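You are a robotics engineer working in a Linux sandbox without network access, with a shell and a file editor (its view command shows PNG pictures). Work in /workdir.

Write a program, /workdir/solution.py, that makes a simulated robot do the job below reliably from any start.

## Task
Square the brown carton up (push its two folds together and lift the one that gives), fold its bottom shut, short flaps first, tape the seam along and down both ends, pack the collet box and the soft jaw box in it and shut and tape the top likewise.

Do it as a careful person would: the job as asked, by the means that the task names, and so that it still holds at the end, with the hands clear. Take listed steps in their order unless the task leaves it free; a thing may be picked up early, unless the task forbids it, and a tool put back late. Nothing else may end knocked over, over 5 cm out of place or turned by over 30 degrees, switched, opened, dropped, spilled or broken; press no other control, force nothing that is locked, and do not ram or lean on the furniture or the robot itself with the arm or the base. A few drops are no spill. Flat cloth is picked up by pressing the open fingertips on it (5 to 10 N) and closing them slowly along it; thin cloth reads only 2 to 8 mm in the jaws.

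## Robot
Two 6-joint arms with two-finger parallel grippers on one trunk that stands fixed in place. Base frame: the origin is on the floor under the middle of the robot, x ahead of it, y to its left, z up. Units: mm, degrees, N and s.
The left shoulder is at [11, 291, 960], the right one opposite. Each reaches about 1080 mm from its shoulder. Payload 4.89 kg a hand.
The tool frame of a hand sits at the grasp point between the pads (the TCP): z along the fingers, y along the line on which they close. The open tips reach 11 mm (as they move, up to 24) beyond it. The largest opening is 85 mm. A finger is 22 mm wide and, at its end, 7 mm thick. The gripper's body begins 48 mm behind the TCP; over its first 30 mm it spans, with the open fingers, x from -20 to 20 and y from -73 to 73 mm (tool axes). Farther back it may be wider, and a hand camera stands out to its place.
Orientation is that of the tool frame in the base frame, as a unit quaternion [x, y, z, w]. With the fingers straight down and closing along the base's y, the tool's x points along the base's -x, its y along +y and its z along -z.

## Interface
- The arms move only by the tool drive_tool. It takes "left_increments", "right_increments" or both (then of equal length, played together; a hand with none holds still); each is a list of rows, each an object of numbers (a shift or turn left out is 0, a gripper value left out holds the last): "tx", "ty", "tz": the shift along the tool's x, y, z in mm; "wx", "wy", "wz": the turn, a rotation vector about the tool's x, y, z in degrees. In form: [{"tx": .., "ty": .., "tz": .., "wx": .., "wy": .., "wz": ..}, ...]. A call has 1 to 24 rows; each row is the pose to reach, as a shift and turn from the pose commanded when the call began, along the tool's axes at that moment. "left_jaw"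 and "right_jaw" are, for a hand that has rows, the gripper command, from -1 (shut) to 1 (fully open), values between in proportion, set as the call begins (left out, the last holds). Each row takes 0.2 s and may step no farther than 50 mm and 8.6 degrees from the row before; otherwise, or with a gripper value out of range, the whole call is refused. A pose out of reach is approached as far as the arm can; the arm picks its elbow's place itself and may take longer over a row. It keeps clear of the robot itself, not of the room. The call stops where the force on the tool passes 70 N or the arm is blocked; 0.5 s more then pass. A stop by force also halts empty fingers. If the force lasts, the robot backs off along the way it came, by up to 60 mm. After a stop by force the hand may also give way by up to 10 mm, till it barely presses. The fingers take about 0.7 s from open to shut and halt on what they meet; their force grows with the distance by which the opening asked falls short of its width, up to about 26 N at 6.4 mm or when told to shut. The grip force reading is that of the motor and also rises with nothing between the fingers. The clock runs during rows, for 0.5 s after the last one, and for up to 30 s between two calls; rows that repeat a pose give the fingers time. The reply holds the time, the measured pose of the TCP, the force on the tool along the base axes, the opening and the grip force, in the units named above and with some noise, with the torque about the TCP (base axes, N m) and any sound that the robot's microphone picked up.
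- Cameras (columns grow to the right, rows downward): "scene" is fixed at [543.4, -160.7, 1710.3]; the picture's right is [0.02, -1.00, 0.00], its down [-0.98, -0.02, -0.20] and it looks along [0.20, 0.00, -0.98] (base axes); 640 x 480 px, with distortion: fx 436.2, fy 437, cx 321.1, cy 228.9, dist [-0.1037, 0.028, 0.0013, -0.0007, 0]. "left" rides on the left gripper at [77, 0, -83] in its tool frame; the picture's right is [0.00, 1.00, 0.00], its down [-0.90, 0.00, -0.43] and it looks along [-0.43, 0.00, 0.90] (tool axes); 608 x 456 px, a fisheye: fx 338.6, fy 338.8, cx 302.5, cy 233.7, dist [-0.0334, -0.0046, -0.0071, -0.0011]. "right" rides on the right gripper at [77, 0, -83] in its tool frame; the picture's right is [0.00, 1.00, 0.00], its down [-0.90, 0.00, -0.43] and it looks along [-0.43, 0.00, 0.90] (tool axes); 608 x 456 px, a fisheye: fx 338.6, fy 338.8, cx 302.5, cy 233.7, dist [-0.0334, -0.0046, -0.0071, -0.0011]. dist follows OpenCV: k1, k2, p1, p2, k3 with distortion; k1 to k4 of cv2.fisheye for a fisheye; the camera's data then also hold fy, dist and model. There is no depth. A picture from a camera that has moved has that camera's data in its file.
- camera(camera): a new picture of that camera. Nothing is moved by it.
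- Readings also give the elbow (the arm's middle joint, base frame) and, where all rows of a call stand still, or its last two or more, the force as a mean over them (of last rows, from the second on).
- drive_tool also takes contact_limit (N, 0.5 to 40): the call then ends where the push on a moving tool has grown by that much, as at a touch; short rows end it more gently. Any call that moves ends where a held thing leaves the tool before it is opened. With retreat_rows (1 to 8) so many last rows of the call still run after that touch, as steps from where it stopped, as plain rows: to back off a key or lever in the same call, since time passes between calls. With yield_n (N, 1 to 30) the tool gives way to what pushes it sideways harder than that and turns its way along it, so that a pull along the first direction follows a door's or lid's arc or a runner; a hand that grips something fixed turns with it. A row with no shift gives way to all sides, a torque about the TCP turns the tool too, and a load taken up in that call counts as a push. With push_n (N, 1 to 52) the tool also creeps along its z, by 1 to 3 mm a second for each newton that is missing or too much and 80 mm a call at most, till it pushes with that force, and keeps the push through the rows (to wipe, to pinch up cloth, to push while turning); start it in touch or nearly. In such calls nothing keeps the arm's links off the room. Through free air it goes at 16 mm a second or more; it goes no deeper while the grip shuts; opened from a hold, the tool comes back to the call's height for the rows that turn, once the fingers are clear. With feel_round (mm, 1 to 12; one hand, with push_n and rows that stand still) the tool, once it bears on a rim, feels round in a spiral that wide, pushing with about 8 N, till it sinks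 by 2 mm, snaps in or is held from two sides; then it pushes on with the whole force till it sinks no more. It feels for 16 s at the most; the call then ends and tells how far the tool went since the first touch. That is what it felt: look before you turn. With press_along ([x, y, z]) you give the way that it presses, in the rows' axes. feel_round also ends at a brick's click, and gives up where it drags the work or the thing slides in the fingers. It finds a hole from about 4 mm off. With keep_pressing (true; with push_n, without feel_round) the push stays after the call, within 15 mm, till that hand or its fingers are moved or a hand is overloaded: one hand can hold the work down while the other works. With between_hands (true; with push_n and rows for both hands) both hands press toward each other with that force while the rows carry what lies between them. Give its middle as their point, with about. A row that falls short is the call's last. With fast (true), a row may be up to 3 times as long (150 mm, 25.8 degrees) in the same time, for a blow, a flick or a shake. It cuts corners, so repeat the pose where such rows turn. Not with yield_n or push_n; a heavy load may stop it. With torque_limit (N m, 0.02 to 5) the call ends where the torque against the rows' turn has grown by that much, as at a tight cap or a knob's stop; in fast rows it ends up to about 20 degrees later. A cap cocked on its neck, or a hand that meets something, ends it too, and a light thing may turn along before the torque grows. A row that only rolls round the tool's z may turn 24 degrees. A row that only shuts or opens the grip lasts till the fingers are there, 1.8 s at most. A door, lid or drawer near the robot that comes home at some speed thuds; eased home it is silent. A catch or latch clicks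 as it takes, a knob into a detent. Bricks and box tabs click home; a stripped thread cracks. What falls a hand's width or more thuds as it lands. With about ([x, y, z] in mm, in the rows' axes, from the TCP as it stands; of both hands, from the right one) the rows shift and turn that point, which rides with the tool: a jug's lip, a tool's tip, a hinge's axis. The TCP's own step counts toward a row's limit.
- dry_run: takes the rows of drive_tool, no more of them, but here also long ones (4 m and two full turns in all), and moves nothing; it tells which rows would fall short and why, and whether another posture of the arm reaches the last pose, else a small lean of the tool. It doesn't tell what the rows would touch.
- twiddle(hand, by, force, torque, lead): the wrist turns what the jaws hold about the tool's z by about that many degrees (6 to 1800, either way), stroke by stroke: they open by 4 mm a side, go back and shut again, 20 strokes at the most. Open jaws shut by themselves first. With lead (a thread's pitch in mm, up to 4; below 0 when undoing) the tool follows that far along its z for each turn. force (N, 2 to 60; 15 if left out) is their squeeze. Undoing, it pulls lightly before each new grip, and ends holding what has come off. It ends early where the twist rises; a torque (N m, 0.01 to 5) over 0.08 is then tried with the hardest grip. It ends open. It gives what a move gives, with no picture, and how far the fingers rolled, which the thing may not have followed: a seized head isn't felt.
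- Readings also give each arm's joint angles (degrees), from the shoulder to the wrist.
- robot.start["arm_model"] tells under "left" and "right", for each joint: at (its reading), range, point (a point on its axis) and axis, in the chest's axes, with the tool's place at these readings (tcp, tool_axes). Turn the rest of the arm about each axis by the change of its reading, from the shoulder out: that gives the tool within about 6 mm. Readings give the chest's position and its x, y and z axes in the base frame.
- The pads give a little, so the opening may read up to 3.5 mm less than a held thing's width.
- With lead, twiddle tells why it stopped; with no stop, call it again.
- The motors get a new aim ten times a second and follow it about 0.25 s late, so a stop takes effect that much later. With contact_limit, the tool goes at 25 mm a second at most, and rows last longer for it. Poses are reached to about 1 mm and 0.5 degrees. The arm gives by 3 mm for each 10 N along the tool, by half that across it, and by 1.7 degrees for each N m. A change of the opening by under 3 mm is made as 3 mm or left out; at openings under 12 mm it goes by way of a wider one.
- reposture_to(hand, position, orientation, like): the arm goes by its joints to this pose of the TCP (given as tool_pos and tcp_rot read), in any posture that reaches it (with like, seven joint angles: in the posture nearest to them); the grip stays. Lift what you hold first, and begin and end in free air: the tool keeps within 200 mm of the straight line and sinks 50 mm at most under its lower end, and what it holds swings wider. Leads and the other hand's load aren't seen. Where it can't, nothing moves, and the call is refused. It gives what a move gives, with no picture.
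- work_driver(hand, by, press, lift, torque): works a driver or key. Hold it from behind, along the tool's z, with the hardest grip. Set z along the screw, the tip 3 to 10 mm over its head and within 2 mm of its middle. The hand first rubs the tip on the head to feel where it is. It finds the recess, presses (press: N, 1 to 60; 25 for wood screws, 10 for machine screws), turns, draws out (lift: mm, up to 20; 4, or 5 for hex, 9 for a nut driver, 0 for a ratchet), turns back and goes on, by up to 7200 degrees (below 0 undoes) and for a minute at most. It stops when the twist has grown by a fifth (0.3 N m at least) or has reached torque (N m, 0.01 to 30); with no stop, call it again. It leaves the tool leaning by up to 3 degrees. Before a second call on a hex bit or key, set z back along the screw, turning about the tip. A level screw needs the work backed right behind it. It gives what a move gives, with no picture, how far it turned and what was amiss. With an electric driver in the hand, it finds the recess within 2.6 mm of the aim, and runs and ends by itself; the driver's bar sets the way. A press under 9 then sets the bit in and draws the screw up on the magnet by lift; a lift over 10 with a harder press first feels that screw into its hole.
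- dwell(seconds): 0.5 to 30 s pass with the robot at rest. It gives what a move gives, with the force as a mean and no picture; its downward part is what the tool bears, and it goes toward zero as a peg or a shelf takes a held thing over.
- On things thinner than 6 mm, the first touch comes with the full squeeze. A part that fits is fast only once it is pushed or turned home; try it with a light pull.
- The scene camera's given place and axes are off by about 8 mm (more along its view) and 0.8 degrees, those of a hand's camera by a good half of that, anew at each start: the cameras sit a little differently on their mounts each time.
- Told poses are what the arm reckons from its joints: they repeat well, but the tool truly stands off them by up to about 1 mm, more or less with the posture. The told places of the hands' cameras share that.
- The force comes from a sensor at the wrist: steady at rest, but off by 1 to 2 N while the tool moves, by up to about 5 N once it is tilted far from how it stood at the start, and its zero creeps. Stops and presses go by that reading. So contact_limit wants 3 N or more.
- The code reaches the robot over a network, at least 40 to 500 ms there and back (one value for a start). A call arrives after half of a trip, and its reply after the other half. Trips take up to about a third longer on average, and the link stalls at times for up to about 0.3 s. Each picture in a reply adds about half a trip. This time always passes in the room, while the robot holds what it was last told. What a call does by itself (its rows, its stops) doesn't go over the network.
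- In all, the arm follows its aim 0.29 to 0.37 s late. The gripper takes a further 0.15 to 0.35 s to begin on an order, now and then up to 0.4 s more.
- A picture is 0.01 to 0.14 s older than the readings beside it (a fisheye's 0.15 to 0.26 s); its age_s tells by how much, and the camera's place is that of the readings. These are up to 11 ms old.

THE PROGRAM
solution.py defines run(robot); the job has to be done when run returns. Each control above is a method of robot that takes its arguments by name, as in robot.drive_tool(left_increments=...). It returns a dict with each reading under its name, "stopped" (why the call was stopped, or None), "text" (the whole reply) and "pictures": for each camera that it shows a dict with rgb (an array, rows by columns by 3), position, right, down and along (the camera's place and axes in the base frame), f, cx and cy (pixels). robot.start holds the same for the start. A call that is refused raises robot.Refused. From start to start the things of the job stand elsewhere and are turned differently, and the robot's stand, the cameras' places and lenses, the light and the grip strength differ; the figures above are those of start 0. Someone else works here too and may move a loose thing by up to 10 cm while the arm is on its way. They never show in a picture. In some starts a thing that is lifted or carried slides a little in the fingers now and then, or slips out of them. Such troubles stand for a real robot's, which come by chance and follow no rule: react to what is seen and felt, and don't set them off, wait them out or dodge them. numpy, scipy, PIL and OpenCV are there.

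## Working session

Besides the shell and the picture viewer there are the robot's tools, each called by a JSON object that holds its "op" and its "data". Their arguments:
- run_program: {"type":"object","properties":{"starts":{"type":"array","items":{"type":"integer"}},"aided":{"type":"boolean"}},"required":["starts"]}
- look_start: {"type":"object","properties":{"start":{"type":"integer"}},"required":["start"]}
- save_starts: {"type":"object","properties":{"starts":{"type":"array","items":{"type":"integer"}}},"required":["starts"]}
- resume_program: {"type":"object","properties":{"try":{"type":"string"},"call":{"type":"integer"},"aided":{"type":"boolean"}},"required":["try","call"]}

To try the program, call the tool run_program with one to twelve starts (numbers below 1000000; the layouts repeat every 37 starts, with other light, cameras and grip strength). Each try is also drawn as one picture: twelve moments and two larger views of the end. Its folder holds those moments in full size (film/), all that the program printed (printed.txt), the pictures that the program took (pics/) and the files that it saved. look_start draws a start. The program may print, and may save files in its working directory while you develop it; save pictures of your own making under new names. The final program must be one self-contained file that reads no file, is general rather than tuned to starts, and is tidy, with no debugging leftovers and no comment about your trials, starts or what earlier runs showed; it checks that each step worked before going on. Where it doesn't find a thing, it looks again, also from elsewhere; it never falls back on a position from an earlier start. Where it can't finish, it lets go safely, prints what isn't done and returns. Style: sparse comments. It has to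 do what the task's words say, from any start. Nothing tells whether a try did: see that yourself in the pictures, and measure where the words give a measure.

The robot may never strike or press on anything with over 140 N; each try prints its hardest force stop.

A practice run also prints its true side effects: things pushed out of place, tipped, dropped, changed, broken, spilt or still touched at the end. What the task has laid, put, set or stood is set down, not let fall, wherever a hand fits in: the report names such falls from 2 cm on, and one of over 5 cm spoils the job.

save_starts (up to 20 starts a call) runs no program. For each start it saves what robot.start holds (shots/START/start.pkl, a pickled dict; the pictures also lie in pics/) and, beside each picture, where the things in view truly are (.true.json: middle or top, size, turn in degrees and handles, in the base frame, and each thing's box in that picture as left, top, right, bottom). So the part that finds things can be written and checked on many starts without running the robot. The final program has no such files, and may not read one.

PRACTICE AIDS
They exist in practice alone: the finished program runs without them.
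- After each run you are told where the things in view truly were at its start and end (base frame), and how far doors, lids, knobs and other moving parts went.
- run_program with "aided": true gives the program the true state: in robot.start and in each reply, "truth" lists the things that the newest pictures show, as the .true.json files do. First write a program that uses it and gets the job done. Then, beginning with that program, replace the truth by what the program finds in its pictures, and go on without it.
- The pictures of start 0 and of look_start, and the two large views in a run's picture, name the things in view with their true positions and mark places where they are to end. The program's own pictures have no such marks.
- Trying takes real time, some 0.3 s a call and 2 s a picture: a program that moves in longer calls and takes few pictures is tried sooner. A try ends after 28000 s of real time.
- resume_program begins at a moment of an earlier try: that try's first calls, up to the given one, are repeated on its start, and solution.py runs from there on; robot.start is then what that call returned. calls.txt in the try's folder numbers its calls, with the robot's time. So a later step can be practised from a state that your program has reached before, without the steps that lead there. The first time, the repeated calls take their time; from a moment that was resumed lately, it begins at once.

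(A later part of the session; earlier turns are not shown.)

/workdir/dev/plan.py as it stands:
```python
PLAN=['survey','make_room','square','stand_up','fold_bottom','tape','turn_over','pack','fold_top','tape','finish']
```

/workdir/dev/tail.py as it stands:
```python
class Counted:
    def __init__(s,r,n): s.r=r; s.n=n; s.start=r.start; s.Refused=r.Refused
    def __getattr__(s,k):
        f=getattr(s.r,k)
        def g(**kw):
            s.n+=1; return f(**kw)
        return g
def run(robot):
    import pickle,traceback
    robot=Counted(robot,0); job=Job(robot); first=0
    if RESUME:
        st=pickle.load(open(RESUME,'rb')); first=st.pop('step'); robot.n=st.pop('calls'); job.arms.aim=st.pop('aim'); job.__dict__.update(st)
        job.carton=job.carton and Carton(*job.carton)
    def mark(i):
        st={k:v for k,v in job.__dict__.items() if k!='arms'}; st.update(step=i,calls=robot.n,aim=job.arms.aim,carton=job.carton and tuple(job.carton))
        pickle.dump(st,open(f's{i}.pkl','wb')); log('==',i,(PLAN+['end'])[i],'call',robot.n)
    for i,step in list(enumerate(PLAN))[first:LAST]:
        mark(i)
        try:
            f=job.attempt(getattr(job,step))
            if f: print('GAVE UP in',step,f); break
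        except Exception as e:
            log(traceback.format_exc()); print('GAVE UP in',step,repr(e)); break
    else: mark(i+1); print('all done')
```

```bash
cd /workdir; sed -n '/== 3/,$p' runs/051_start227/log.txt | cut -c1-175 | head -32
```

```text
== 3 stand_up call 93
  pinched t265 L [-15.    0.3   1.9] R [14.7  0.1 -0.4] lw=86 c=None y=None t=None
  carried t267 L [-12.1   6.7  -1.7] R [12.5 -5.6  0.1] lw=86 c=None y=None t=None
carton t276 n105 0 [689.7 -38.8 -71.9  87.2  -2.1   0.5  -0.5   0.1] 123 0.08 | true [690.  -40.5] lw=87 c=None y=None t=None
  pinched t291 L [-15.5   1.2  -0.7] R [15.2 -0.6 -0.5]  c=None y=None t=None
  carried t296 L [-14.2   0.3  -1.4] R [16.1  0.3 -0.1]  c=None y=None t=None
  STOP t 299.3 stopped in row 4 (right hand): the held thing left the tool; the comma
carton t308 n118 1 [691.6 -39.6 -71.9  88.7  -1.2  -4.4   0.7  -0. ] 136 0.05 | true [691. -40.]  c=[622, -62, 861] y=-72 t=90
  pinched t321 L [-14.2   0.1   0. ] R [13.2  0.6 -0.6]  c=[623, -62, 862] y=-72 t=90
  carried t323 L [-13.5  -7.6  -1.2] R [12.9  6.7 -0.3]  c=[639, -93, 870] y=-45 t=90
carton t333 n130 1 [689.7 -41.  -45.2  89.5  -0.5  -4.4  -0.3  -3.6] 117 0.0 | true [689.5 -41. ]  c=[639, -92, 861] y=-45 t=90
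== 4 fold_bottom call 130
  bent False t348 L [1.9 1.1 2.1] R [-1.2  0.1  1.4] lbf=148 rbf=152 c=[637, -90, 861] y=-45 t=90
carton t355 n140 1 [688.5 -39.2 -45.   89.3  -0.3  89.3  -0.3  88.4] 161 0.0 | true [688.5 -39.5] lbf=78 rbf=80 c=[637, -90, 861] y=-45 t=90
  bent False t368 L [-1.1  5.1 -0.2] R [ 1.6 -5.2 -0.9] bbf=16 fbf=14 lbf=79 rbf=80 c=[642, -88, 863] y=-45 t=89
carton t374 n149 1 [689.2 -38.5 -44.3  87.9   1.6  90.4   3.6  89.2] 167 0.0 | true [689. -39.] bbf=4 fbf=2 lbf=78 lw=88 rbf=80 c=[637, -89, 861] y=-44 t=90
  pinched 3.7 t391 L [ 0.1 -1.3 -0.2] R [ 0.2 -0.5  1.2] bbf=4 fbf=2 lbf=92 lw=88 rbf=92 c=[637, -89, 861] y=-44 t=90
carton t416 n164 1 [688.7 -39.1 -44.8  88.8   2.4  86.7  34.6  86.6] 216 0.02 | true [689. -39.] bbf=35 fbf=2 lbf=83 lw=88 rbf=87 c=[637, -89, 861] y=-44 t=90
  bent False t432 L [-0.3  1.4  0.3] R [ 0.8 -0.2  2.1] bbf=42 lbf=83 lw=87 rbf=88 c=[674, -52, 861] y=-25 t=90
poor t440 n173 [727.7 -38.5] -27.25 13 0.94 
carton t440 n173 1 [750.   51.3  -7.4  88.2   0.3  87.4  40.3  86.8] 120 0.1 | true [750.   51.5] bbf=40 lbf=83 lw=87 rbf=88 c=[737, -20, 861] y=-7 t=90
  MSG t 446.4 right hand out of reach, approached as far as the arm can row 5 (row 5: joint 3 at its end (1 is at the shoulder); short by 6.0 mm and 1.0 degrees)
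TROUBLE t446 n174 the right arm fell short 
  MSG t 450.9 right hand out of reach, approached as far as the arm can row 2 (row 2: joint 3 at its end (1 is at the shoulder); short by 11.0 mm and 0.0 degrees)
soft jaw box t467 n183 (array([651.5, 233.5,  44.6]), array([90., 55., 40.])) [651.0, 233.0, 760.0] 
  took 55.1 t477 L [ 0.4 -0.3 -3.9] R [-0.5 -1.8 -1.4] bbf=40 lbf=83 lw=87 rbf=88 c=[737, -20, 861] y=-7 t=90
soft jaw box t490 n194 (array([608.3, 295.6,  45.1]), array([90., 55., 40.])) [608.0, 295.0, 760.0] 
parked t490 n194 soft jaw box [608.3 295.6  45.1] [608.7 295.9] 
  MSG t 498.9 right hand out of reach, approached as far as the arm can row 7 (row 7: joint 3 at its end (1 is at the shoulder); short by 14.0 mm and 3.0 degrees)
TROUBLE t499 n196 the right arm fell short 
  MSG t 503.4 right hand out of reach, approached as far as the arm can row 2 (row 2: joint 3 at its end (1 is at the shoulder); short by 11.0 mm and 0.0 degrees)
  MSG t 521.8 right hand out of reach, approached as far as the arm can row 9 (row 9: joint 3 at its end (1 is at the shoulder); short by 13.0 mm and 3.0 degrees)
```

```bash
cd /workdir; sed -n '/== 6/,/== 7/p' runs/051_start230/log.txt | grep -v "STOP\|carried" | cut -c1-175 | head -40; echo; grep -B9 -A4 TROUBLE runs/051_start233/log.txt | cut -c1-175; echo;  grep -B6 -A4 TROUBLE runs/051_start226/log.txt | cut -c1-175
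```

```text
== 6 turn_over call 198
  pinched t521 L [-14.4  -2.5   0.6] R [13.9  2.3  0. ] lw=88 c=[639, -118, 863] y=-35 t=90
carton t535 n211 1 [667.  -60.1 -71.7  86.5  85.   90.   90.4  90. ] 97 0.08 | true [667.  -60.5] lw=88 c=[598, -81, 861] y=-71 t=90
  pinched t548 L [-14.7  -1.   -0.2] R [15.   1.   0.6] lw=88 c=[598, -82, 862] y=-71 t=90
carton t570 n225 2 [668.9 -61.1 -72.   92.1  -1.3   1.9   0.8   1.9] 143 0.02 | true [669.5 -61.5] lw=88 c=[669, -59, 885] y=-72 t=180
  pinched t584 L [-15.8   0.5   1.6] R [16.4 -1.3  0. ] lw=88 c=[669, -60, 886] y=-72 t=180
carton t595 n236 2 [654.8 -59.4 -84.9  92.2  -1.6   2.    0.6   1.7] 124 0.02 | true [655.5 -59. ] lw=88 c=[655, -57, 885] y=-84 t=180
  pinched t608 L [-14.5   1.8  -0.5] R [14.5 -1.3 -0.3] lw=88 c=[655, -57, 885] y=-85 t=180
carton t621 n249 2 [668.7 -61.1 -71.6  92.1  -1.3   2.3   1.    1.4] 118 0.0 | true [669.5 -60.5] lw=88 c=[669, -58, 885] y=-71 t=180
  pinched t635 L [-16.4   1.5   0.2] R [16.7 -1.  -0.5] lw=88 c=[669, -59, 886] y=-72 t=180
carton t647 n260 2 [623.1 -55.8 -63.1  92.   -1.3   0.6   0.8   2.5] 117 0.0 | true [623.5 -57.5] lw=88 c=[622, -55, 885] y=-63 t=180
  pinched t660 L [-16.5   1.2   1.5] R [16.9 -1.  -1.2] lw=88 c=[622, -53, 886] y=-63 t=180
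carton t671 n272 2 [668.3 -61.3 -72.2  92.   -0.8   2.2   1.    1.3] 121 0.01 | true [669. -61.] lw=88 c=[668, -59, 885] y=-72 t=180
  pinched t685 L [-15.7   1.1   1.6] R [16.1 -1.5 -0.6] lw=88 c=[669, -60, 886] y=-72 t=180
carton t706 n285 3 [670.3 -61.  -73.1  92.3   1.3  -4.7   1.3   1.3] 95 0.07 | true [669.5 -61.5] lw=88 c=[738, -38, 792] y=-73 t=90
  pinched t720 L [-14.4   2.3   1. ] R [14.  -2.2 -1.2] lw=88 c=[738, -38, 792] y=-73 t=90
carton t732 n297 3 [668.9 -60.  -45.1  92.2   1.9   1.3   0.8   1.3] 109 0.03 | true [668.5 -61. ] lw=88 c=[718, -8, 792] y=-45 t=90
TROUBLE t732 n297 the carton does not stand as it should 
carton t756 n308 3 [669.5 -59.9 -44.9  91.5   1.3   1.1   1.1   1.3] 112 0.03 | true [668.5 -61. ] lw=88 c=[718, -8, 792] y=-45 t=90
== 7 pack call 308

  STOP t 481.3 stopped in row 2 (right hand): the held thing left the tool; the comma
poor t489 n193 [697. -34.] -66.04 20 0.88 
carton t489 n193 1 [ 617.1 -112.9  -72.    89.6   90.    90.    90.    90. ] 0 1.0 | true [694.  -41.5] lw=88 rbf=92 c=[648, -97, 861] y=-37 t=90
poor t498 n197 [696.1 -38.2] -64.27 23 0.86 
carton t498 n197 1 [ 617.1 -112.9  -72.    89.6   90.    90.    90.    90. ] 0 1.0 | true [694.  -41.5] lw=88 rbf=92 c=[648, -97, 861] y=-37 t=90
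poor t519 n203 [700.6 -37.6] -66.51 25 0.86 
carton t519 n203 1 [ 625.7 -118.2  -72.    89.6   90.    90.    90.    90. ] 0 1.0 | true [694.  -41.5] lw=88 rbf=92 c=[648, -97, 861] y=-37 t=90
poor t536 n209 [701.5 -38.4] -65.15 26 0.85 
carton t536 n209 1 [ 625.8 -118.3  -72.    89.6   90.    90.    90.    90. ] 0 1.0 | true [694.  -41.5] lw=88 rbf=92 c=[648, -97, 861] y=-37 t=90
TROUBLE t547 n211 the carton is not as it should be 
poor t561 n220 [701.2 -38.7] -65.12 23 0.87 
carton t561 n220 1 [ 625.7 -118.2  -72.    89.6   90.    90.    90.    90. ] 0 1.0 | true [694.  -41.5] lw=88 rbf=92 c=[648, -97, 861] y=-37 t=90
poor t571 n224 [700.9 -37.8] -66.03 29 0.84 
carton t571 n224 1 [694.4 -39.7 -37.2  89.8  88.2  90.   87.8  90. ] 106 0.05 | true [694.  -41.5] lw=88 rbf=92 c=[648, -97, 861] y=-37 t=90

inside t605 n279 {} 
collet box t610 n282 (array([505.5, 278.8,  44.9]), array([105.,  48.,  36.])) [505.0, 278.0, 758.0] 
  took 48.0 t625 L [-0.8  0.1 -2.8] R [ 0.5 -0.2 -3.2] btf=-26 ftf=-22 lw=88 c=[703, -27, 792] y=-46 t=90
  STOP t 626.1 stopped in row 3 (left hand): the held thing left the tool; the comman
  put [-141.3  318.   136.1] t626 L [-0.2 -0.1 -0.4] R [ 0.1  0.  -2.8] btf=-26 ftf=-22 lw=88 c=[703, -27, 792] y=-46 t=90
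  STOP t 628.5 stopped in row 8 (left hand): the force on the tool passed its limit a
TROUBLE t628 n289 a move was stopped 
carton t649 n300 3 [652.8 -77.2 -45.4  92.  -27.4  -2.8 -21.6  -5.7] 98 0.12 | true [653. -79.] btf=-26 ftf=-22 lw=88 c=[703, -27, 792] y=-46 t=90
inside t662 n305 {} 
collet box t666 n308 (array([504.8, 279. ,  45.6]), array([105.,  48.,  36.])) [505.0, 278.0, 758.0] 
  took 48.0 t681 L [-0.9  0.3 -2.8] R [ 0.6 -0.7 -2.8] btf=-26 ftf=-22 lw=88 c=[703, -27, 792] y=-46 t=90
```

```bash
cd /workdir; wc -l dev/*.py; cat dev/mk.sh; cat dev/base.py
```

```text
   264 dev/base.py
    15 dev/body.py
    26 dev/cam.py
    28 dev/dbg.py
    20 dev/e1.py
    12 dev/e10.py
    21 dev/e11.py
    23 dev/e12.py
    20 dev/e13.py
    16 dev/e14.py
    21 dev/e15.py
    31 dev/e16.py
    26 dev/e17.py
    22 dev/e18.py
    12 dev/e19.py
    22 dev/e2.py
    10 dev/e20.py
    26 dev/e21.py
    11 dev/e3.py
    26 dev/e4.py
    21 dev/e5.py
    22 dev/e6.py
    18 dev/e7.py
    24 dev/e8.py
    21 dev/e9.py
     5 dev/ed.py
    44 dev/ex.py
     6 dev/final.py
   129 dev/find.py
   808 dev/job.py
   711 dev/job_045.py
   639 dev/job_old.py
    28 dev/kin.py
    69 dev/lib0.py
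    98 dev/mock.py
     7 dev/off.py
     1 dev/plan.py
    66 dev/poses.py
    16 dev/run.py
    14 dev/sheet.py
    18 dev/t.py
    24 dev/tail.py
    20 dev/tools.py
   273 dev/vision.py
    12 dev/x1.py
    16 dev/x2.py
    22 dev/x3.py
    26 dev/x4.py
    27 dev/x5.py
    24 dev/x6.py
    15 dev/x7.py
  3876 total
#!/bin/bash
# usage: mk.sh LAST [run-prefix step]
cd /workdir/dev
R=None; if [ -n "$2" ]; then R="'$(ls -d /workdir/runs/$2*)/s$3.pkl'"; python3 -c "import pickle;print('call',pickle.load(open($R,'rb'))['calls'])"; fi
(cat base.py vision.py find.py poses.py job.py dbg.py tail.py; cat plan.py; echo "RESUME=$R; LAST=$1") > ../solution.py; python3 -c "import ast;ast.parse(open('/workdir/solution.py').read())"
import re
from contextlib import suppress
from itertools import product, takewhile
from typing import NamedTuple

import numpy as np
import cv2
from scipy.spatial.transform import Rotation

UP = np.array([0., 0., 1.])
HANDS = ('left', 'right')
SIDES = {'left': -1, 'right': 1}
TIP = 23.5          # shut fingertips beyond the TCP
HAND_OUTLINE = np.array([[98, 0, -105], [-56, 0, -100], [0, 73, -60], [0, -73, -60]])


class Trouble(Exception):
    pass


# ---------------------------------------------------------------- geometry

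def unit(v):
    v = np.asarray(v, float)
    return v / np.linalg.norm(v)


def cosd(a):
    return np.cos(np.radians(a))


def sind(a):
    return np.sin(np.radians(a))


def heading(yaw):
    return np.array([cosd(yaw), sind(yaw), 0.])


def wrap(angle, period=360):
    return (angle + period / 2) % period - period / 2


def turn(axis, angle):
    return Rotation.from_rotvec(unit(axis) * np.radians(angle)).as_matrix()


def axes(z, x):
    z = unit(z)
    x = unit(x - z * (x @ z))
    return np.column_stack([x, np.cross(z, x), z])


def leaning(side, lean):
    """Tool axes with the wrist leaning toward `side` and the camera on that side."""
    return axes(-UP * cosd(lean) - side * sind(lean), side * cosd(lean) - UP * sind(lean))


def placed(point, R, offset):
    """The pose that puts the tool point `offset` at `point`."""
    return np.asarray(point, float) - R @ np.asarray(offset, float), R


def located(pose, point):
    return pose[0] + pose[1] @ np.asarray(point, float)


def toward(start, goal, most):
    return start + (goal - start) * min(1., most / (np.linalg.norm(goal - start) + 1e-9))


def shifted(pose, by):
    return pose[0] + by, pose[1]


def compose(A, B):
    return A[0] + A[1] @ B[0], A[1] @ B[1]


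def inverse(A):
    return -A[1].T @ A[0], A[1].T


def backed(pose, by):
    return pose[0] - pose[1][:, 2] * by, pose[1]


def angle_between(A, B):
    return np.degrees(Rotation.from_matrix(A.T @ B).magnitude())


# ---------------------------------------------------------------- kinematics

MIRROR = np.diag([1., -1., 1.])
SHOULDER = np.array([60., -420., 960.])
UPPER, FORE, SIDE, WRIST, HAND = 425., 392., 134., 100., 242.
LIMITS = np.array([[-170, 170], [-95, 112], [2, 164], [-66, 273], [0, 170], [-175, 175]], float)


def solve(hand, pose):
    """Joint angles, the stretch from shoulder to wrist, and the points of the arm."""
    p, R = pose
    if hand == 'left':
        p, R = MIRROR @ p, MIRROR @ R @ MIRROR
    z = R[:, 2]
    w = p - HAND * z - SHOULDER
    q1 = np.arctan2(w[1], w[0]) - np.arcsin(min(1., SIDE / np.hypot(w[0], w[1])))
    out = np.array([np.cos(q1), np.sin(q1), 0.])
    side = np.cross(UP, out)
    link = unit(np.cross(z, side) + 1e-9)
    w1 = w - WRIST * link
    stretch = np.hypot(w1 @ out, w1[2])
    q3 = np.arccos(np.clip((stretch ** 2 - UPPER ** 2 - FORE ** 2) / (2 * UPPER * FORE), -1, 1))
    q2 = np.arctan2(w1 @ out, w1[2]) - np.arctan2(FORE * np.sin(q3), UPPER + FORE * np.cos(q3))
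    q4 = q2 + q3 + np.pi / 2 - np.arctan2(link @ out, link[2])
    q5 = np.arccos(np.clip(z @ side, -1, 1))
    q6 = np.arctan2(R[:, 0] @ np.cross(link, z), -R[:, 0] @ link)
    q = np.degrees([q1, q2, q3, q4, q5, q6])
    q[3] = wrap(q[3] - 103.5) + 103.5
    elbow = UPPER * (out * np.sin(q2) + UP * np.cos(q2))
    points = SHOULDER + np.array([138 * side, elbow + 138 * side, elbow + 7 * side, w1 - 127 * side,
                                  w1, w, w + WRIST * z, w + HAND * z])
    return q, stretch, points @ MIRROR if hand == 'left' else points


def tool_axes(hand, q):
    out = heading(q[0])
    side = np.cross(UP, out)
    pitch = q[1] + q[2] + 90 - q[3]
    link = out * sind(pitch) + UP * cosd(pitch)
    z = cosd(q[4]) * side + sind(q[4]) * np.cross(side, link)
    R = axes(z, -cosd(q[5]) * link + sind(q[5]) * np.cross(link, z))
    return MIRROR @ R @ MIRROR if hand == 'left' else R


def slack(hand, pose):
    """Positive where the arm reaches the pose; about degrees or mm to spare."""
    q, stretch, _ = solve(hand, pose)
    return min((q - LIMITS[:, 0]).min(), (LIMITS[:, 1] - q).min(), q[4] - 8, UPPER + FORE - 2 - stretch)


def raised(hand, pose, height):
    """The pose taken up to a height, and drawn toward the shoulder if it is out of reach there."""
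    p = pose[0] + UP * max(0., height - pose[0][2])
    inward = unit((SHOULDER * [1, SIDES[hand], 1] - p) * [1, 1, 0])
    options = [(p + inward * back, pose[1]) for back in range(0, int(p[2] - pose[0][2]) + 1, 10)]
    return next((option for option in options if slack(hand, option) > 5), options[0])


def swing(hand, start, goal):
    """A straight path whose turn follows the joints, so that none passes its end."""
    qa, qb = solve(hand, start)[0], solve(hand, goal)[0]
    n = int(max(np.abs(qb - qa)[3:].max() / 12, angle_between(start[1], goal[1]) / 12)) + 1
    return [(start[0] + (goal[0] - start[0]) * s, tool_axes(hand, qa + (qb - qa) * s))
            for s in np.arange(1, n) / n] + [goal]


# ---------------------------------------------------------------- the arms

class Arms:
    def __init__(self, robot):
        self.robot = robot
        self.read = dict(robot.start)
        self.aim = {h: self.pose(h) for h in HANDS}
        self.zero = {h: np.zeros(3) for h in HANDS}
        self.heard = ''

    def pose(self, hand):
        return (np.array(self.read[hand + '_tool_pos'], float),
                Rotation.from_quat(self.read[hand + '_tcp_rot']).as_matrix())

    def force(self, hand):
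        return np.array(self.read[hand + '_force'], float) - self.zero[hand]

    def width(self, hand):
        return float(self.read[hand + '_width'])

    def wait(self, seconds=.5):
        self.read.update(self.robot.dwell(seconds=seconds))

    def tare(self, *hands):
        self.wait()
        for h in hands:
            self.zero[h] = np.array(self.read[h + '_force'], float)

    def picture(self, camera):
        self.read.update(self.robot.camera(camera=camera))
        return self.read['pictures'][camera]

    def rows(self, paths, step, twist):
        at = dict(self.aim)
        rows = {h: [] for h in paths}
        for i in range(max(len(p) for p in paths.values())):
            to = {h: p[min(i, len(p) - 1)] for h, p in paths.items()}
            n = max(max(np.linalg.norm(to[h][0] - at[h][0]) / step, angle_between(at[h][1], to[h][1]) / twist)
                    for h in paths)
            n = int(n - 1e-6) + 1
            for h in paths:
                spin = Rotation.from_matrix(at[h][1].T @ to[h][1]).as_rotvec()
                rows[h] += [(at[h][0] + (to[h][0] - at[h][0]) * s, at[h][1] @ Rotation.from_rotvec(spin * s).as_matrix())
                            for s in np.arange(1, n + 1) / n]
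                at[h] = to[h]
        return rows

    def move(self, left=None, right=None, step=30., twist=7., jaws=None, carrying=(), **options):
        """Drives through poses; jaws are openings in mm. False if a touch, or the loss of what is carried, ended it."""
        paths = {h: p if isinstance(p, list) else [p] for h, p in zip(HANDS, (left, right)) if p is not None}
        rows = self.rows(paths, step, twist)
        while any(rows.values()):
            call = dict(options)
            for h in rows:
                p0, R0 = self.aim[h]
                call[h + '_increments'] = [
                    dict(zip(('tx', 'ty', 'tz', 'wx', 'wy', 'wz'), map(float, [
                        *(R0.T @ (p - p0)), *Rotation.from_matrix(R0.T @ R).as_rotvec(degrees=True)])))
                    for p, R in rows[h][:24]]
                if jaws and h in jaws:
                    call[h + '_jaw'] = float(np.clip(jaws[h] / 42.5 - 1, -1, 1))
            reply = self.robot.drive_tool(**call)
            self.read.update(reply)
            self.heard += ' ' + (reply.get('heard') or '')
            DEBUG(self, reply)
            if reply['stopped']:
                self.settle(*HANDS)
                lost = 'left the tool' in reply['stopped']
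                if 'as much as was asked' in reply['stopped'] or lost and any(h + ' hand' in reply['stopped'] for h in carrying):
                    return False
                if not lost:
                    raise Trouble('a move was stopped')
                done = max(int(re.search(r'row (\d+)', reply['stopped']).group(1)) - 1, 0)
                rows = self.rows({h: rows[h][done:] for h in rows}, step, twist)
                continue
            for h in rows:
                self.aim[h], rows[h] = rows[h][:24][-1], rows[h][24:]
                if any(key.startswith(h + ' hand') for key in reply):
                    miss = np.linalg.norm(self.pose(h)[0] - self.aim[h][0]) + angle_between(self.pose(h)[1], self.aim[h][1])
                    if miss > 10:
                        self.settle(h)
                        raise Trouble(f'the {h} arm fell short')
        return True

    def settle(self, *hands):
        self.aim.update({h: self.pose(h) for h in hands})

    def grip(self, rows=3, **jaws):
        self.move(jaws=jaws, **{h: [self.aim[h]] * rows for h in jaws})

    def travel(self, height, jaws=None, carrying=(), **goals):
        """Up to `height`, across and down to the goals."""
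        paths = {}
        self.settle(*goals)
        for h, goal in goals.items():
            a, b = raised(h, self.aim[h], height), raised(h, goal, height)
            paths[h] = a, swing(h, a, b), goal
        n = max(len(p[1]) for p in paths.values())
        paths = {h: [a] + [mid[(i * len(mid)) // n] for i in range(n)] + [goal] for h, (a, mid, goal) in paths.items()}
        return self.move(jaws=jaws, step=45., twist=8., carrying=carrying, **paths)

    def come_down(self, height, jaws, **goals):
        """Travels to above the goals and lowers the hands gently."""
        self.travel(height, jaws, **{h: raised(h, goal, height) for h, goal in goals.items()})
        if not self.move(step=5, contact_limit=8, **goals):
            raise Trouble('a hand met something on its way down')
        self.tare(*goals)
```

```bash
cd /workdir; cat dev/poses.py; cat dev/run.py
```

```text
# ---------------------------------------------------------------- poses of the hands

WORK_YAW, TURN_YAW = -45., -72.         # how the carton lies for folding and taping, and for turning
BEST_SPOT = np.array([690., -40.])      # where both arms have most room
SET_TIME = 7.       # seconds for a bent crease to take its set
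CARRY_SWING = -15.
SPRING = .58        # the share of its bend that a crease keeps


def upright(point, yaw):
    return np.asarray(point, float), leaning(heading(yaw), 0)


HOME = {'left': upright([430, 480, 1050], 180), 'right': upright([430, -520, 1050], 180)}


def above(hand, spot, yaw, height):
    """A reachable pose from which the hand's camera, standing toward `yaw`, looks at the spot."""
    spot = np.array([spot[0], spot[1], 0.])
    for back in range(0, 500, 20):
        pose = upright(toward(spot, SHOULDER * [1, SIDES[hand], 0], back) + heading(yaw) * 45 + UP * (TABLE + height), yaw)
        if slack(hand, pose) > 8:
            return pose


def pinch(centre, yaw, swung, gap):
    """Fingertips on both end walls. The open right hand is swung about the long axis; the shut left one is a pivot."""
    poses = {}
    for h, angle, tip in (('left', CARRY_SWING, TIP), ('right', swung, 19)):
        out, e = SIDES[h] * heading(yaw), UP * cosd(angle) + heading(yaw + 90) * sind(angle)
        poses[h] = placed(centre + out * (LONG + gap), axes(-out * cosd(50) - e * sind(50), out), [-11, 0, tip])
    return poses


def on_flap(hinge, out, fold, R, radius=52., gap=0., face=1):
    """Shut fingertips on the outer (face 1) or inner (-1) face of a flap folded inward by `fold`."""
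    along, normal = UP * cosd(fold) - out * sind(fold), (out * cosd(fold) + UP * sind(fold)) * face
    corner = 11 * abs(R[:, 0] @ normal) + 7 * abs(R[:, 1] @ normal)
    away = np.maximum(normal, [-1, -1, 0])
    return placed(hinge + along * radius + normal * (BOARD / 2 + corner) + away * gap, R, [0, 0, TIP])


def paths(steps):
    return {h: [step[h] for step in steps] for h in steps[0]}


def handle_grip(along, lean, depth=1.):
    """The hand's pose in the gun's frame."""
    ahead, _, down = np.eye(3)
    return np.array([along, 18., depth]), axes(down * cosd(lean) + ahead * sind(lean), ahead)


HANDLE, GRIP_ALONG, GRIP_LEAN, READY_ANGLE = 22., -43., 25., 128.
TAPING_GRIP, END_GRIP = handle_grip(GRIP_ALONG, GRIP_LEAN), handle_grip(-128., 50., -3.)


def gun_near(pose, goal, distance, angle):
    return np.linalg.norm(pose[:2] - goal[:2]) < distance and abs(wrap(pose[2] - goal[2])) < angle


def gun_upright(roller, way, angle):
    """The gun with its roller at a point, travelling along `way`, the handle raised from it by `angle`."""
    ahead, axle = -(way * cosd(angle) + UP * sind(angle)), np.cross(way, UP)
    return placed(roller, np.column_stack([ahead, np.cross(axle, ahead), axle]), ROLLER)


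def run(robot):
    job = Job(robot)
    steps = [('find the things', job.survey), ('make room', job.make_room), ('square the carton', job.square),
             ('stand it bottom up', job.stand_up), ('fold the bottom', job.fold_bottom), ('tape the bottom', job.tape),
             ('turn it over', job.turn_over), ('pack the boxes', job.pack), ('fold the top', job.fold_top),
             ('tape the top', job.tape), ('put the tape gun back', job.finish)]
    for i, (_, step) in enumerate(steps):
        failure = job.attempt(step)
        if failure:
            if job.gun_home is not None and step != job.finish:
                job.attempt(job.finish)
            print(f'Stopped, since {failure}. Not done: ' + ', '.join(name for name, _ in steps[i:]) + '.')
            return
    print('The carton is packed and taped.')
```

```bash
cd /workdir; sed -n 1,420p dev/job.py
```

```text
# ---------------------------------------------------------------- one pass of the tape gun

class Taping:
    """Gun poses are the roller's place along and above the middle of the seam, and the handle's angle."""

    def __init__(self, job):
        self.job, self.arms = job, job.arms
        self.a, self.v = job.carton.ways
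        self.top = job.carton.centre + UP * ON_BOTTOM
        self.angle = READY_ANGLE

    def gun(self, along, height, angle):
        return compose(gun_upright(self.top + self.a * along + UP * height, -self.a, angle), self.job.gun_grip)

    def roller(self):
        gun = compose(self.arms.pose('right'), inverse(self.job.gun_grip))
        return np.array([self.a, self.v, UP]) @ (located(gun, ROLLER) - self.top)

    def move(self, *points, step=8, **options):
        self.angle = points[-1][2]
        done = self.arms.move(right=[self.gun(*p) for p in points], step=step, twist=5, carrying=['right'], **options)
        SAY(self.job, f"{np.array(points[-1])} {self.roller()} w{self.arms.width('right')} {self.arms.heard[-30:]}")
        if not self.job.holds_gun():
            raise Trouble('the tape gun slipped out')
        return done

    def bear_on_end(self, side, height, angle, hold):
        """Feels for an end wall and presses the roller on it. Returns where it touches and where to keep it."""
        self.arms.tare('right')
        if self.move((side * 102, height, angle), contact_limit=4):
            raise Trouble('the roller did not meet the end of the carton')
        wall = self.roller()[0]
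        for depth in (3.5, 4.7, 6):
            self.move((wall - side * depth, height, angle), left=hold, step=3)
            if side * self.arms.force('right') @ self.a > 4:
                break
        return wall, wall - side * depth

    def up_right_end(self):
        hold = placed(self.top - self.a * 65 - UP * 4, leaning(-self.a, 25), [11, 0, 18])
        self.arms.come_down(self.top[2] + 90, {'left': 62}, left=shifted(hold, UP * 55))
        self.arms.move(left=hold, step=6)
        self.move((135, -46, 135), step=20)
        wall, x = self.bear_on_end(1, -46, 135, hold)
        self.move((x, -12, 135))
        self.move((wall - 1.5, -5.5, 110), (wall - 1.5, 2, 90), (wall - 4.5, 6.5, 75), (wall - 10.5, 8, 68),
                  (82, 7, 66), (45, 7, 66))
        return wall - LONG - 15

    def along_seam(self, middle):
        """The left hand makes way and holds the carton at its far edge. Returns its pose there."""
        arms, a = self.arms, self.a
        hold = placed(self.top - a * 40 + self.v * 58 - UP * 5, leaning(self.v, 40), [11, 0, TIP])
        lifted = shifted(arms.aim['left'], UP * 30)
        off, over = shifted(lifted, UP * 20 - a * 30), shifted(hold, UP * 45 - a * 30)
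        arms.move(left=[lifted, off] + swing('left', off, over) + [shifted(hold, UP * 30)], jaws={'left': 0})
        self.job.see_grip()
        self.move((45, 7, 66), left=hold)
        self.move((0, 7, 62), (-50, 7, 55), (middle - 97, 7, 45))
        self.move((middle - 113, 9, 40), (middle - 125, 2, 32), (middle - 125, -7, 24))
        return hold

    def down_left_end(self, hold):
        self.job.see_grip()
        wall, _ = self.bear_on_end(-1, -7, 24, hold)
        self.move((wall - 7, -7, 24), (wall - 7, -22, 24))      # the roller would catch on the wall's upper edge
        wall, x = self.bear_on_end(-1, -22, 24, hold)
        self.move((x, -49, 24))
        self.arms.heard = ''
        for angle, gap in ((56, .5), (60, -1), (63, -2)):       # tips the blade onto the wall
            if 'snap' not in self.arms.heard:
                self.move((wall - gap, -45, 44), (wall - gap, -45, angle))

    def leave(self):
        self.arms.settle('left')
        self.arms.move(left=shifted(self.arms.aim['left'], UP * 35), step=10)
        if self.arms.width('right') > 8:
            x, _, height = self.roller()
            x += 30 * np.sign(x) * (height < 0)
            angle = np.clip(self.angle, 50, READY_ANGLE)
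            over = [(0, 45, 75)] if x < 0 else []
            way = [(x, height, self.angle), (x, 45, angle), *over, (220, 45, READY_ANGLE)]
            self.arms.move(right=[self.gun(*point) for point in way], step=45, twist=8, carrying=['right'])

    def run(self):
        try:
            self.down_left_end(self.along_seam(self.up_right_end()))
        finally:
            self.leave()


# ---------------------------------------------------------------- the job

class Job:
    def __init__(self, robot):
        self.arms = Arms(robot)
        self.mounts = {camera: np.zeros(6) for camera in ('scene',) + HANDS}
        self.carton = self.table = self.leaflet = self.spot = None
        self.boxes, self.packed, self.box_grip = {}, {}, None
        self.gun = self.gun_home = self.gun_grip = None

    # ------------------------------------------------------------ looking

    def view(self, camera):
        return View(camera, self.arms.picture(camera), self.mounts)

    def passing(self):
        """A height at which the empty hands pass over the carton."""
        return max(self.carton.top + 45 if self.carton else 0, TABLE + 210)

    def view_from(self, hand, pose):
        self.arms.travel(self.passing(), jaws={hand: 85}, **{hand: pose})
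        self.arms.wait()
        return self.view(hand)

    def go_home(self, *hands):
        away = [h for h in hands if np.linalg.norm(self.arms.aim[h][0] - HOME[h][0]) > 10]
        if away:
            self.arms.travel(self.passing(), jaws={h: 85 for h in away}, **{h: HOME[h] for h in away})

    def search(self, finder, what, hands=HANDS):
        """Looks from above, then with the hands from several places."""
        self.go_home(*hands)
        found = finder(self.view('scene'))
        for hand in hands:
            spots = ((950, -400), (900, -150), (700, -250)) if hand == 'right' else ((600, 250), (550, 0), (750, 50))
            for spot in spots:
                if found is None:
                    self.go_home(*(h for h in hands if h != hand))
                    found = finder(self.view_from(hand, above(hand, spot, 200, 330)))
        if found is None:
            raise Trouble(f'the {what} is not in sight')
        return found

    def calibrate(self):
        """Finds the cameras' true mounts from views of the flat carton."""
        self.mounts.update({camera: np.zeros(6) for camera in self.mounts})
        guess = self.search(find_flat, 'carton')
        views = []
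        for hand, yaws in (('left', (135, 225, 315)), ('right', (225, 135, 45))):
            views += [self.view_from(hand, above(hand, guess.xy, yaw, 190)) for yaw in yaws]
            self.go_home(hand)
        views.append(self.view('scene'))
        pose, agree, against = fit(views, flat_carton, [*guess.xy, guess.yaw], [50, 50, 20], 'brown', cameras=tuple(self.mounts))
        LOG(self, 'calibrate', pose, agree, against)
        if agree < 300 or against > .06:
            raise Trouble('the views of the carton disagree')
        self.carton = Carton(pose[:2], pose[2])
        return views[-1]

    def survey(self):
        scene = self.calibrate()
        self.table, self.leaflet = find_table(scene) or self.search(find_table, 'table')
        for name in BOXES:
            self.boxes[name] = find_box(scene, name) or self.search(lambda view: find_box(view, name), name)
        self.gun, _ = find_gun(scene) or self.search(find_gun, 'tape gun')
        self.spot = self.work_spot()
        LOG(self, 'survey', self.spot, self.gun)

    def from_leaflet(self, point):
        return 1e3 if self.leaflet is None else -inside(self.leaflet, point)

    def clearance(self, point):
        """How far a point is from the leaflet and from the opened carton."""
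        carton = self.carton
        if carton.corner < 8:
            return self.from_leaflet(point)
        beside = np.abs((point - carton.centre) @ level(carton.yaw)) - [LONG + 10, WIDE + 30, carton.top - carton.centre[2]]
        return min(self.from_leaflet(point), beside.max())

    def room(self, pose):
        return min(self.clearance(point) for point in pose[0] + HAND_OUTLINE @ pose[1].T)

    def work_spot(self):
        a, v = level(WORK_YAW)[:2, :2].T
        gun = np.array([located(lying_gun(*self.gun), [x, y, 0])[:2]
                        for x, y in ((-150, 8), (-80, 8), (0, -50), (38, -64), (76, -50), (141, 40))])

        def cost(p):
            beside = (gun - p)[np.abs((gun - p) @ v) < 140] @ a
            lacks = (135 - inside(self.table, p), 245 - self.from_leaflet(p), 300 - beside.min(initial=1e3),
                     np.linalg.norm(p + a * 150 - SHOULDER[:2]) - 800)
            return np.linalg.norm(p - BEST_SPOT) + np.maximum(lacks, 0) @ [12, 6, 6, 3]
        return min((BEST_SPOT + a * i + v * j for i in range(-160, 61, 10) for j in range(-200, 101, 5)), key=cost)

    def end_views(self, hands, over):
        poses = {}
        for h in hands:
            out = SIDES[h] * self.carton.ways[0]
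            options = [(np.array([*self.carton.xy, over]) + out * (175 - 5 * k), leaning(out, 12 - k)) for k in range(13)]
            poses[h] = next((pose for pose in options if slack(h, pose) > 6), options[-1])
        self.arms.travel(over, jaws={h: 85 for h in hands}, **poses)
        self.arms.wait()
        return [self.view(h) for h in hands]

    def see_carton(self, hands=HANDS, others=()):
        """Fits the opened carton, as it should be or as one of the `others`, to views of its ends."""
        def best(fits):
            return max(fits, key=lambda f: f[1] * (1 - 1.5 * f[2]))

        guesses = [self.carton, *others]
        for attempt in range(4):
            views = self.end_views(hands, max(g.top for g in guesses) + 45)
            carton, agree, against = best(g.fitted(views) for g in guesses)
            if agree < 30 * len(views) or against > .2:
                LOG(self, 'poor', carton.xy, carton.yaw, agree, against)
                near = best(guesses[0]._replace(xy=self.carton.xy + [i, j]).fitted(views, 20.)
                            for i in range(-80, 81, 40) for j in range(-80, 81, 40))[0]
                carton, agree, against = best([(carton, agree, against)] + [g._replace(xy=near.xy, yaw=near.yaw).fitted(views) for g in guesses])
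            LOG(self, 'carton', carton.turns, np.array([*carton.xy, carton.yaw, carton.corner, *carton.upper]), agree, against)
            if agree >= 30 * len(views) and against <= .35:
                moved, self.carton = np.linalg.norm(carton.xy - self.carton.xy), carton
                if moved < 60:
                    return views
            elif attempt:
                self.carton = self.carton._replace(xy=self.search(find_opened, 'carton', hands))
            guesses = [g._replace(xy=self.carton.xy, yaw=self.carton.yaw) for g in guesses]
        raise Trouble('the carton is not as it should be')

    # ------------------------------------------------------------ sliding things

    def stroke(self, hand, path, height, opening):
        """Poses that take the fingertips along a path of x, y and turn, as far as the arm reaches."""
        path = np.array(path, float)
        path = np.vstack([np.linspace(p, q, int(np.abs((q - p) / [15, 15, 4]).max()) + 2) for p, q in zip(path, path[1:])])
        tip = np.interp(opening, (0, 60, 85), (TIP, 18.5, 11))

        def reached(side, lean):
            poses = (placed([x, y, height], leaning(heading(side + spin), lean), [11 * np.sign(lean), 0, tip]) for x, y, spin in path)
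            return list(takewhile(lambda pose: slack(hand, pose) > 8, poses)), lean

        def merit(option):
            poses, lean = option
            return 25 * len(poses) - abs(lean) + min(min(slack(hand, p), 30) + 5 * min(self.room(p), 20) for p in poses[::3])

        options = [reached(side, lean) for side in range(0, 360, 15) for lean in (0, 20, -20, 35, -35, -50)]
        if not any(poses for poses, _ in options):
            raise Trouble('a thing lies out of reach')
        return max((option for option in options if option[0]), key=merit)[0]

    def drag(self, hand, path, height, opening):
        """Presses the fingertips on a thing and slides it. False if it was not there."""
        arms, poses = self.arms, self.stroke(hand, path, height, opening)
        arms.travel(self.passing(), jaws={hand: opening}, **{hand: shifted(poses[0], UP * 25)})
        touched = not arms.move(step=4, contact_limit=5, **{hand: shifted(poses[0], -UP * 8)})
        level_off = arms.aim[hand][0][2] - poses[0][0][2]
        on_it = touched and level_off < 8
        if on_it:
            arms.move(**{hand: [shifted(pose, UP * (level_off - 4)) for pose in poses]})
        SAY(self, f'dragged {on_it} off {level_off:.1f} {len(poses)} z {poses[0][1][:, 2]}')
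        arms.move(**{hand: shifted(arms.aim[hand], UP * 35)})
        return on_it

    # ------------------------------------------------------------ the boxes

    def loose_boxes(self):
        return [name for name in BOXES if name not in self.packed]

    def note_boxes(self, view):
        found = {name: find_box(view, name) for name in self.loose_boxes()}
        self.boxes.update({name: box for name, box in found.items() if box})
        return found

    def see_box(self, name):
        for attempt in range(3):
            found = self.note_boxes(self.view_from('left', above('left', self.boxes[name][0], 225 - 45 * attempt, 170)))[name]
            LOG(self, name, found, truth(self.arms).get(name, {}).get('centre'))
            if found:
                return
            self.boxes[name] = self.search(lambda view: find_box(view, name), name)
        raise Trouble(f'the {name} is not seen from near')

    def free_box(self, name):
        """Slides a box away from what keeps the fingers from it."""
        pose, size = self.boxes[name]
        others = [self.boxes[other][0][:2] for other in self.loose_boxes() if other != name]

        def space(p):
            return min(self.clearance(np.array([*p, TABLE])) - 40, inside(self.table, p) - 30,
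                       *(np.linalg.norm(p - other) - 70 for other in others))
        goal = max((pose[:2] + 50 * heading(way)[:2] for way in range(0, 360, 20)), key=space)
        self.drag('left', [(*pose[:2], 0), (*goal, 0)], TABLE + size[2], 20)

    def take_box(self, name):
        """Lifts a box by its middle, a little off the table. Returns the hand's pose where it took it."""
        arms, blocked_at = self.arms, None
        for _ in range(6):
            self.see_box(name)
            (x, y, yaw), size = self.boxes[name]
            if blocked_at and np.hypot(x - blocked_at[0], y - blocked_at[1]) < 8:
                self.free_box(name)
                blocked_at = None
                continue
            grips = [upright(np.array([x, y, TABLE + size[2] - 3]) - heading(way) * 8, way) for way in (yaw, yaw + 180)]
            grip = max(grips, key=lambda g: min(slack('left', g), 25) + min(self.room(g), 50))
            arms.travel(self.passing(), jaws={'left': size[1] + 16}, left=backed(grip, 150 if self.room(grip) < 20 else 40))
            if arms.move(left=grip, step=10, contact_limit=6):
                arms.grip(5, left=0)
                self.box_grip = grip
                arms.move(left=backed(grip, 48), step=15)
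                SAY(self, f"took {arms.width('left')}")
                if abs(arms.width('left') - size[1] + 1.5) < 5:
                    return grip
                self.set_down(grip, 85)
            else:
                blocked_at = x, y
            arms.move(left=backed(arms.aim['left'], 70))
        raise Trouble(f'the {name} could not be taken')

    def set_down(self, pose, opening):
        """Lowers what the left hand holds till it bears, and lets go."""
        self.arms.move(left=shifted(pose, -UP * 8), step=4, contact_limit=4)
        self.arms.grip(4, left=opening)
        self.box_grip = None

    def put_back(self):
        """Returns a box that is still in the hand to where it was taken."""
        grip, self.box_grip = self.box_grip, None
        if grip is not None and self.arms.width('left') > 25:
            if self.arms.travel(self.passing() + 40, left=backed(grip, 12), carrying=['left']):
                self.set_down(grip, 85)

    def aside(self, point):
        """How far a box at this point would stay clear of the carton's and the hands' room."""
        a, v = level(WORK_YAW)[:2, :2].T
        d = point - self.spot
        start, goal = self.carton.xy, self.spot + a * WIDE
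        swept = min(np.linalg.norm(point - start - (goal - start) * s) for s in np.linspace(0, 1, 8))
        return min(np.linalg.norm(d) - 260, max(min(-385 - d @ a, -1), abs(d @ v) - 135), swept - 265)

    def parking_spot(self, name):
        a, v = level(WORK_YAW)[:2, :2].T
        other = next(pose[:2] for n, (pose, _) in self.boxes.items() if n != name)

        def cost(p):
            lacks = (70 - inside(self.table, p), 70 - inside(self.table, p + v * 100), 115 - self.from_leaflet(p),
                     125 - np.linalg.norm(p - other), 15 - self.aside(p), 10 - slack('left', upright([*p, TABLE + 40], 180)))
            return np.linalg.norm(p - self.boxes[name][0][:2]) + np.maximum(lacks, 0) @ [40, 10, 20, 20, 15, 40]
        return min((self.spot + a * i + v * j for i in range(-520, -150, 15) for j in range(-150, 400, 15)), key=cost)

    def park_box(self, name):
        """Sets a box aside, carrying it low and round the leaflet."""
        arms, v = self.arms, heading(WORK_YAW + 90)
        spot = self.parking_spot(name)
        for _ in range(4):
            grip = self.take_box(name)
            size = self.boxes[name][1]
            down = upright([*(spot + v[:2] * 8), grip[0][2]], WORK_YAW - 90)
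            front = 1e4 if self.leaflet is None else (self.leaflet[:, 0] @ v[:2]).min() - 140
            via = [shifted(pose, v * min(front - pose[0] @ v, 0) + UP * 48) for pose in (grip, down)]
            if arms.move(left=via[:1] + swing('left', *via) + [backed(down, 48), backed(down, 12)],
                         step=35, twist=8, carrying=['left']):
                self.set_down(down, size[1] + 16)
            self.boxes[name] = np.array([*arms.aim['left'][0][:2], WORK_YAW - 90]), size
            arms.move(left=backed(arms.aim['left'], 70))
            self.see_box(name)
            LOG(self, 'parked', name, self.boxes[name][0], spot)
            if self.aside(self.boxes[name][0][:2]) > min(self.aside(spot) - 15, 0):
                return
        raise Trouble(f'the {name} stays in the way')

    def make_room(self):
        self.go_home(*HANDS)
        self.note_boxes(self.view('scene'))
        for name in sorted(self.loose_boxes(), key=lambda n: -self.aside(self.boxes[n][0][:2])):
            if self.aside(self.boxes[name][0][:2]) < 0:
                self.park_box(name)

    # ------------------------------------------------------------ squaring

    def see_flat(self):
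        for attempt in range(3):
            found = find_flat(self.view_from('right', above('right', self.carton.xy, 225 - 45 * attempt, 230)))
            self.carton = found or self.search(find_flat, 'carton')
            if found:
                return
        raise Trouble('the flat carton is not seen from near')

    def slide_flat(self):
        """Slides the flat carton to the work spot, turning it where it has room. It lags behind the fingers' turn."""
        self.go_home('left')
        goal = self.spot + heading(WORK_YAW)[:2] * WIDE
        for _ in range(8):
            self.see_flat()
            start, spin = self.carton.xy, wrap(WORK_YAW - self.carton.yaw)
            LOG(self, 'flat', start, self.carton.yaw)
            if np.linalg.norm(start - goal) < 15 and abs(spin) < 5:
                return
            path = [(*(start + (goal - start) * s), 1.3 * spin * t) for s, t in ((0, 0), (.7, .2), (1, .6), (1, 1))]
            if self.drag('right', path, TABLE + 2 * BOARD, 85):
                self.carton = Carton(goal, WORK_YAW)
        raise Trouble('the flat carton does not come to the work spot')

    def lift_fold(self):
        """Pushes the two folds together and lifts the right one past the square, since it springs back."""
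        arms, corner, a = self.arms, self.carton.corner, self.carton.ways[0]
        foot = np.array([*self.carton.xy, TABLE]) - a * WIDE * cosd(corner)

        def left(s, h=3., lean=0.):
            return placed(foot + a * s + UP * (h + 22 * sind(lean)), leaning(-a, lean), [-11, 0, TIP])

        def right(s, h):
            return placed(foot + a * s + UP * h, leaning(a, 0), [-11, 0, TIP])

        def at(angle, squeeze=0.):
            radius = np.interp(angle, (45, 73), (140, 126))
            return {'left': left(squeeze - LONG, 3, np.interp(angle, (30, 40, 70), (0, 10, 50))),
                    'right': right(99 + radius * cosd(angle) - squeeze, max(radius * sind(angle) - 8 * max(cosd(angle), 0), 2))}

        def squeeze():
            return min(SIDES[h] * arms.force(h) @ a for h in HANDS)

        first = corner if corner > 8 else 0
        beside = at(first, -12)
        arms.come_down(TABLE + 60 + 2 * WIDE * sind(corner), {h: 0 for h in HANDS}, **beside)
        if not first:
            arms.move(step=5, **paths([at(0, -4), at(0, 19), at(0, 19)]))
            SAY(self, 'squeezed')
```

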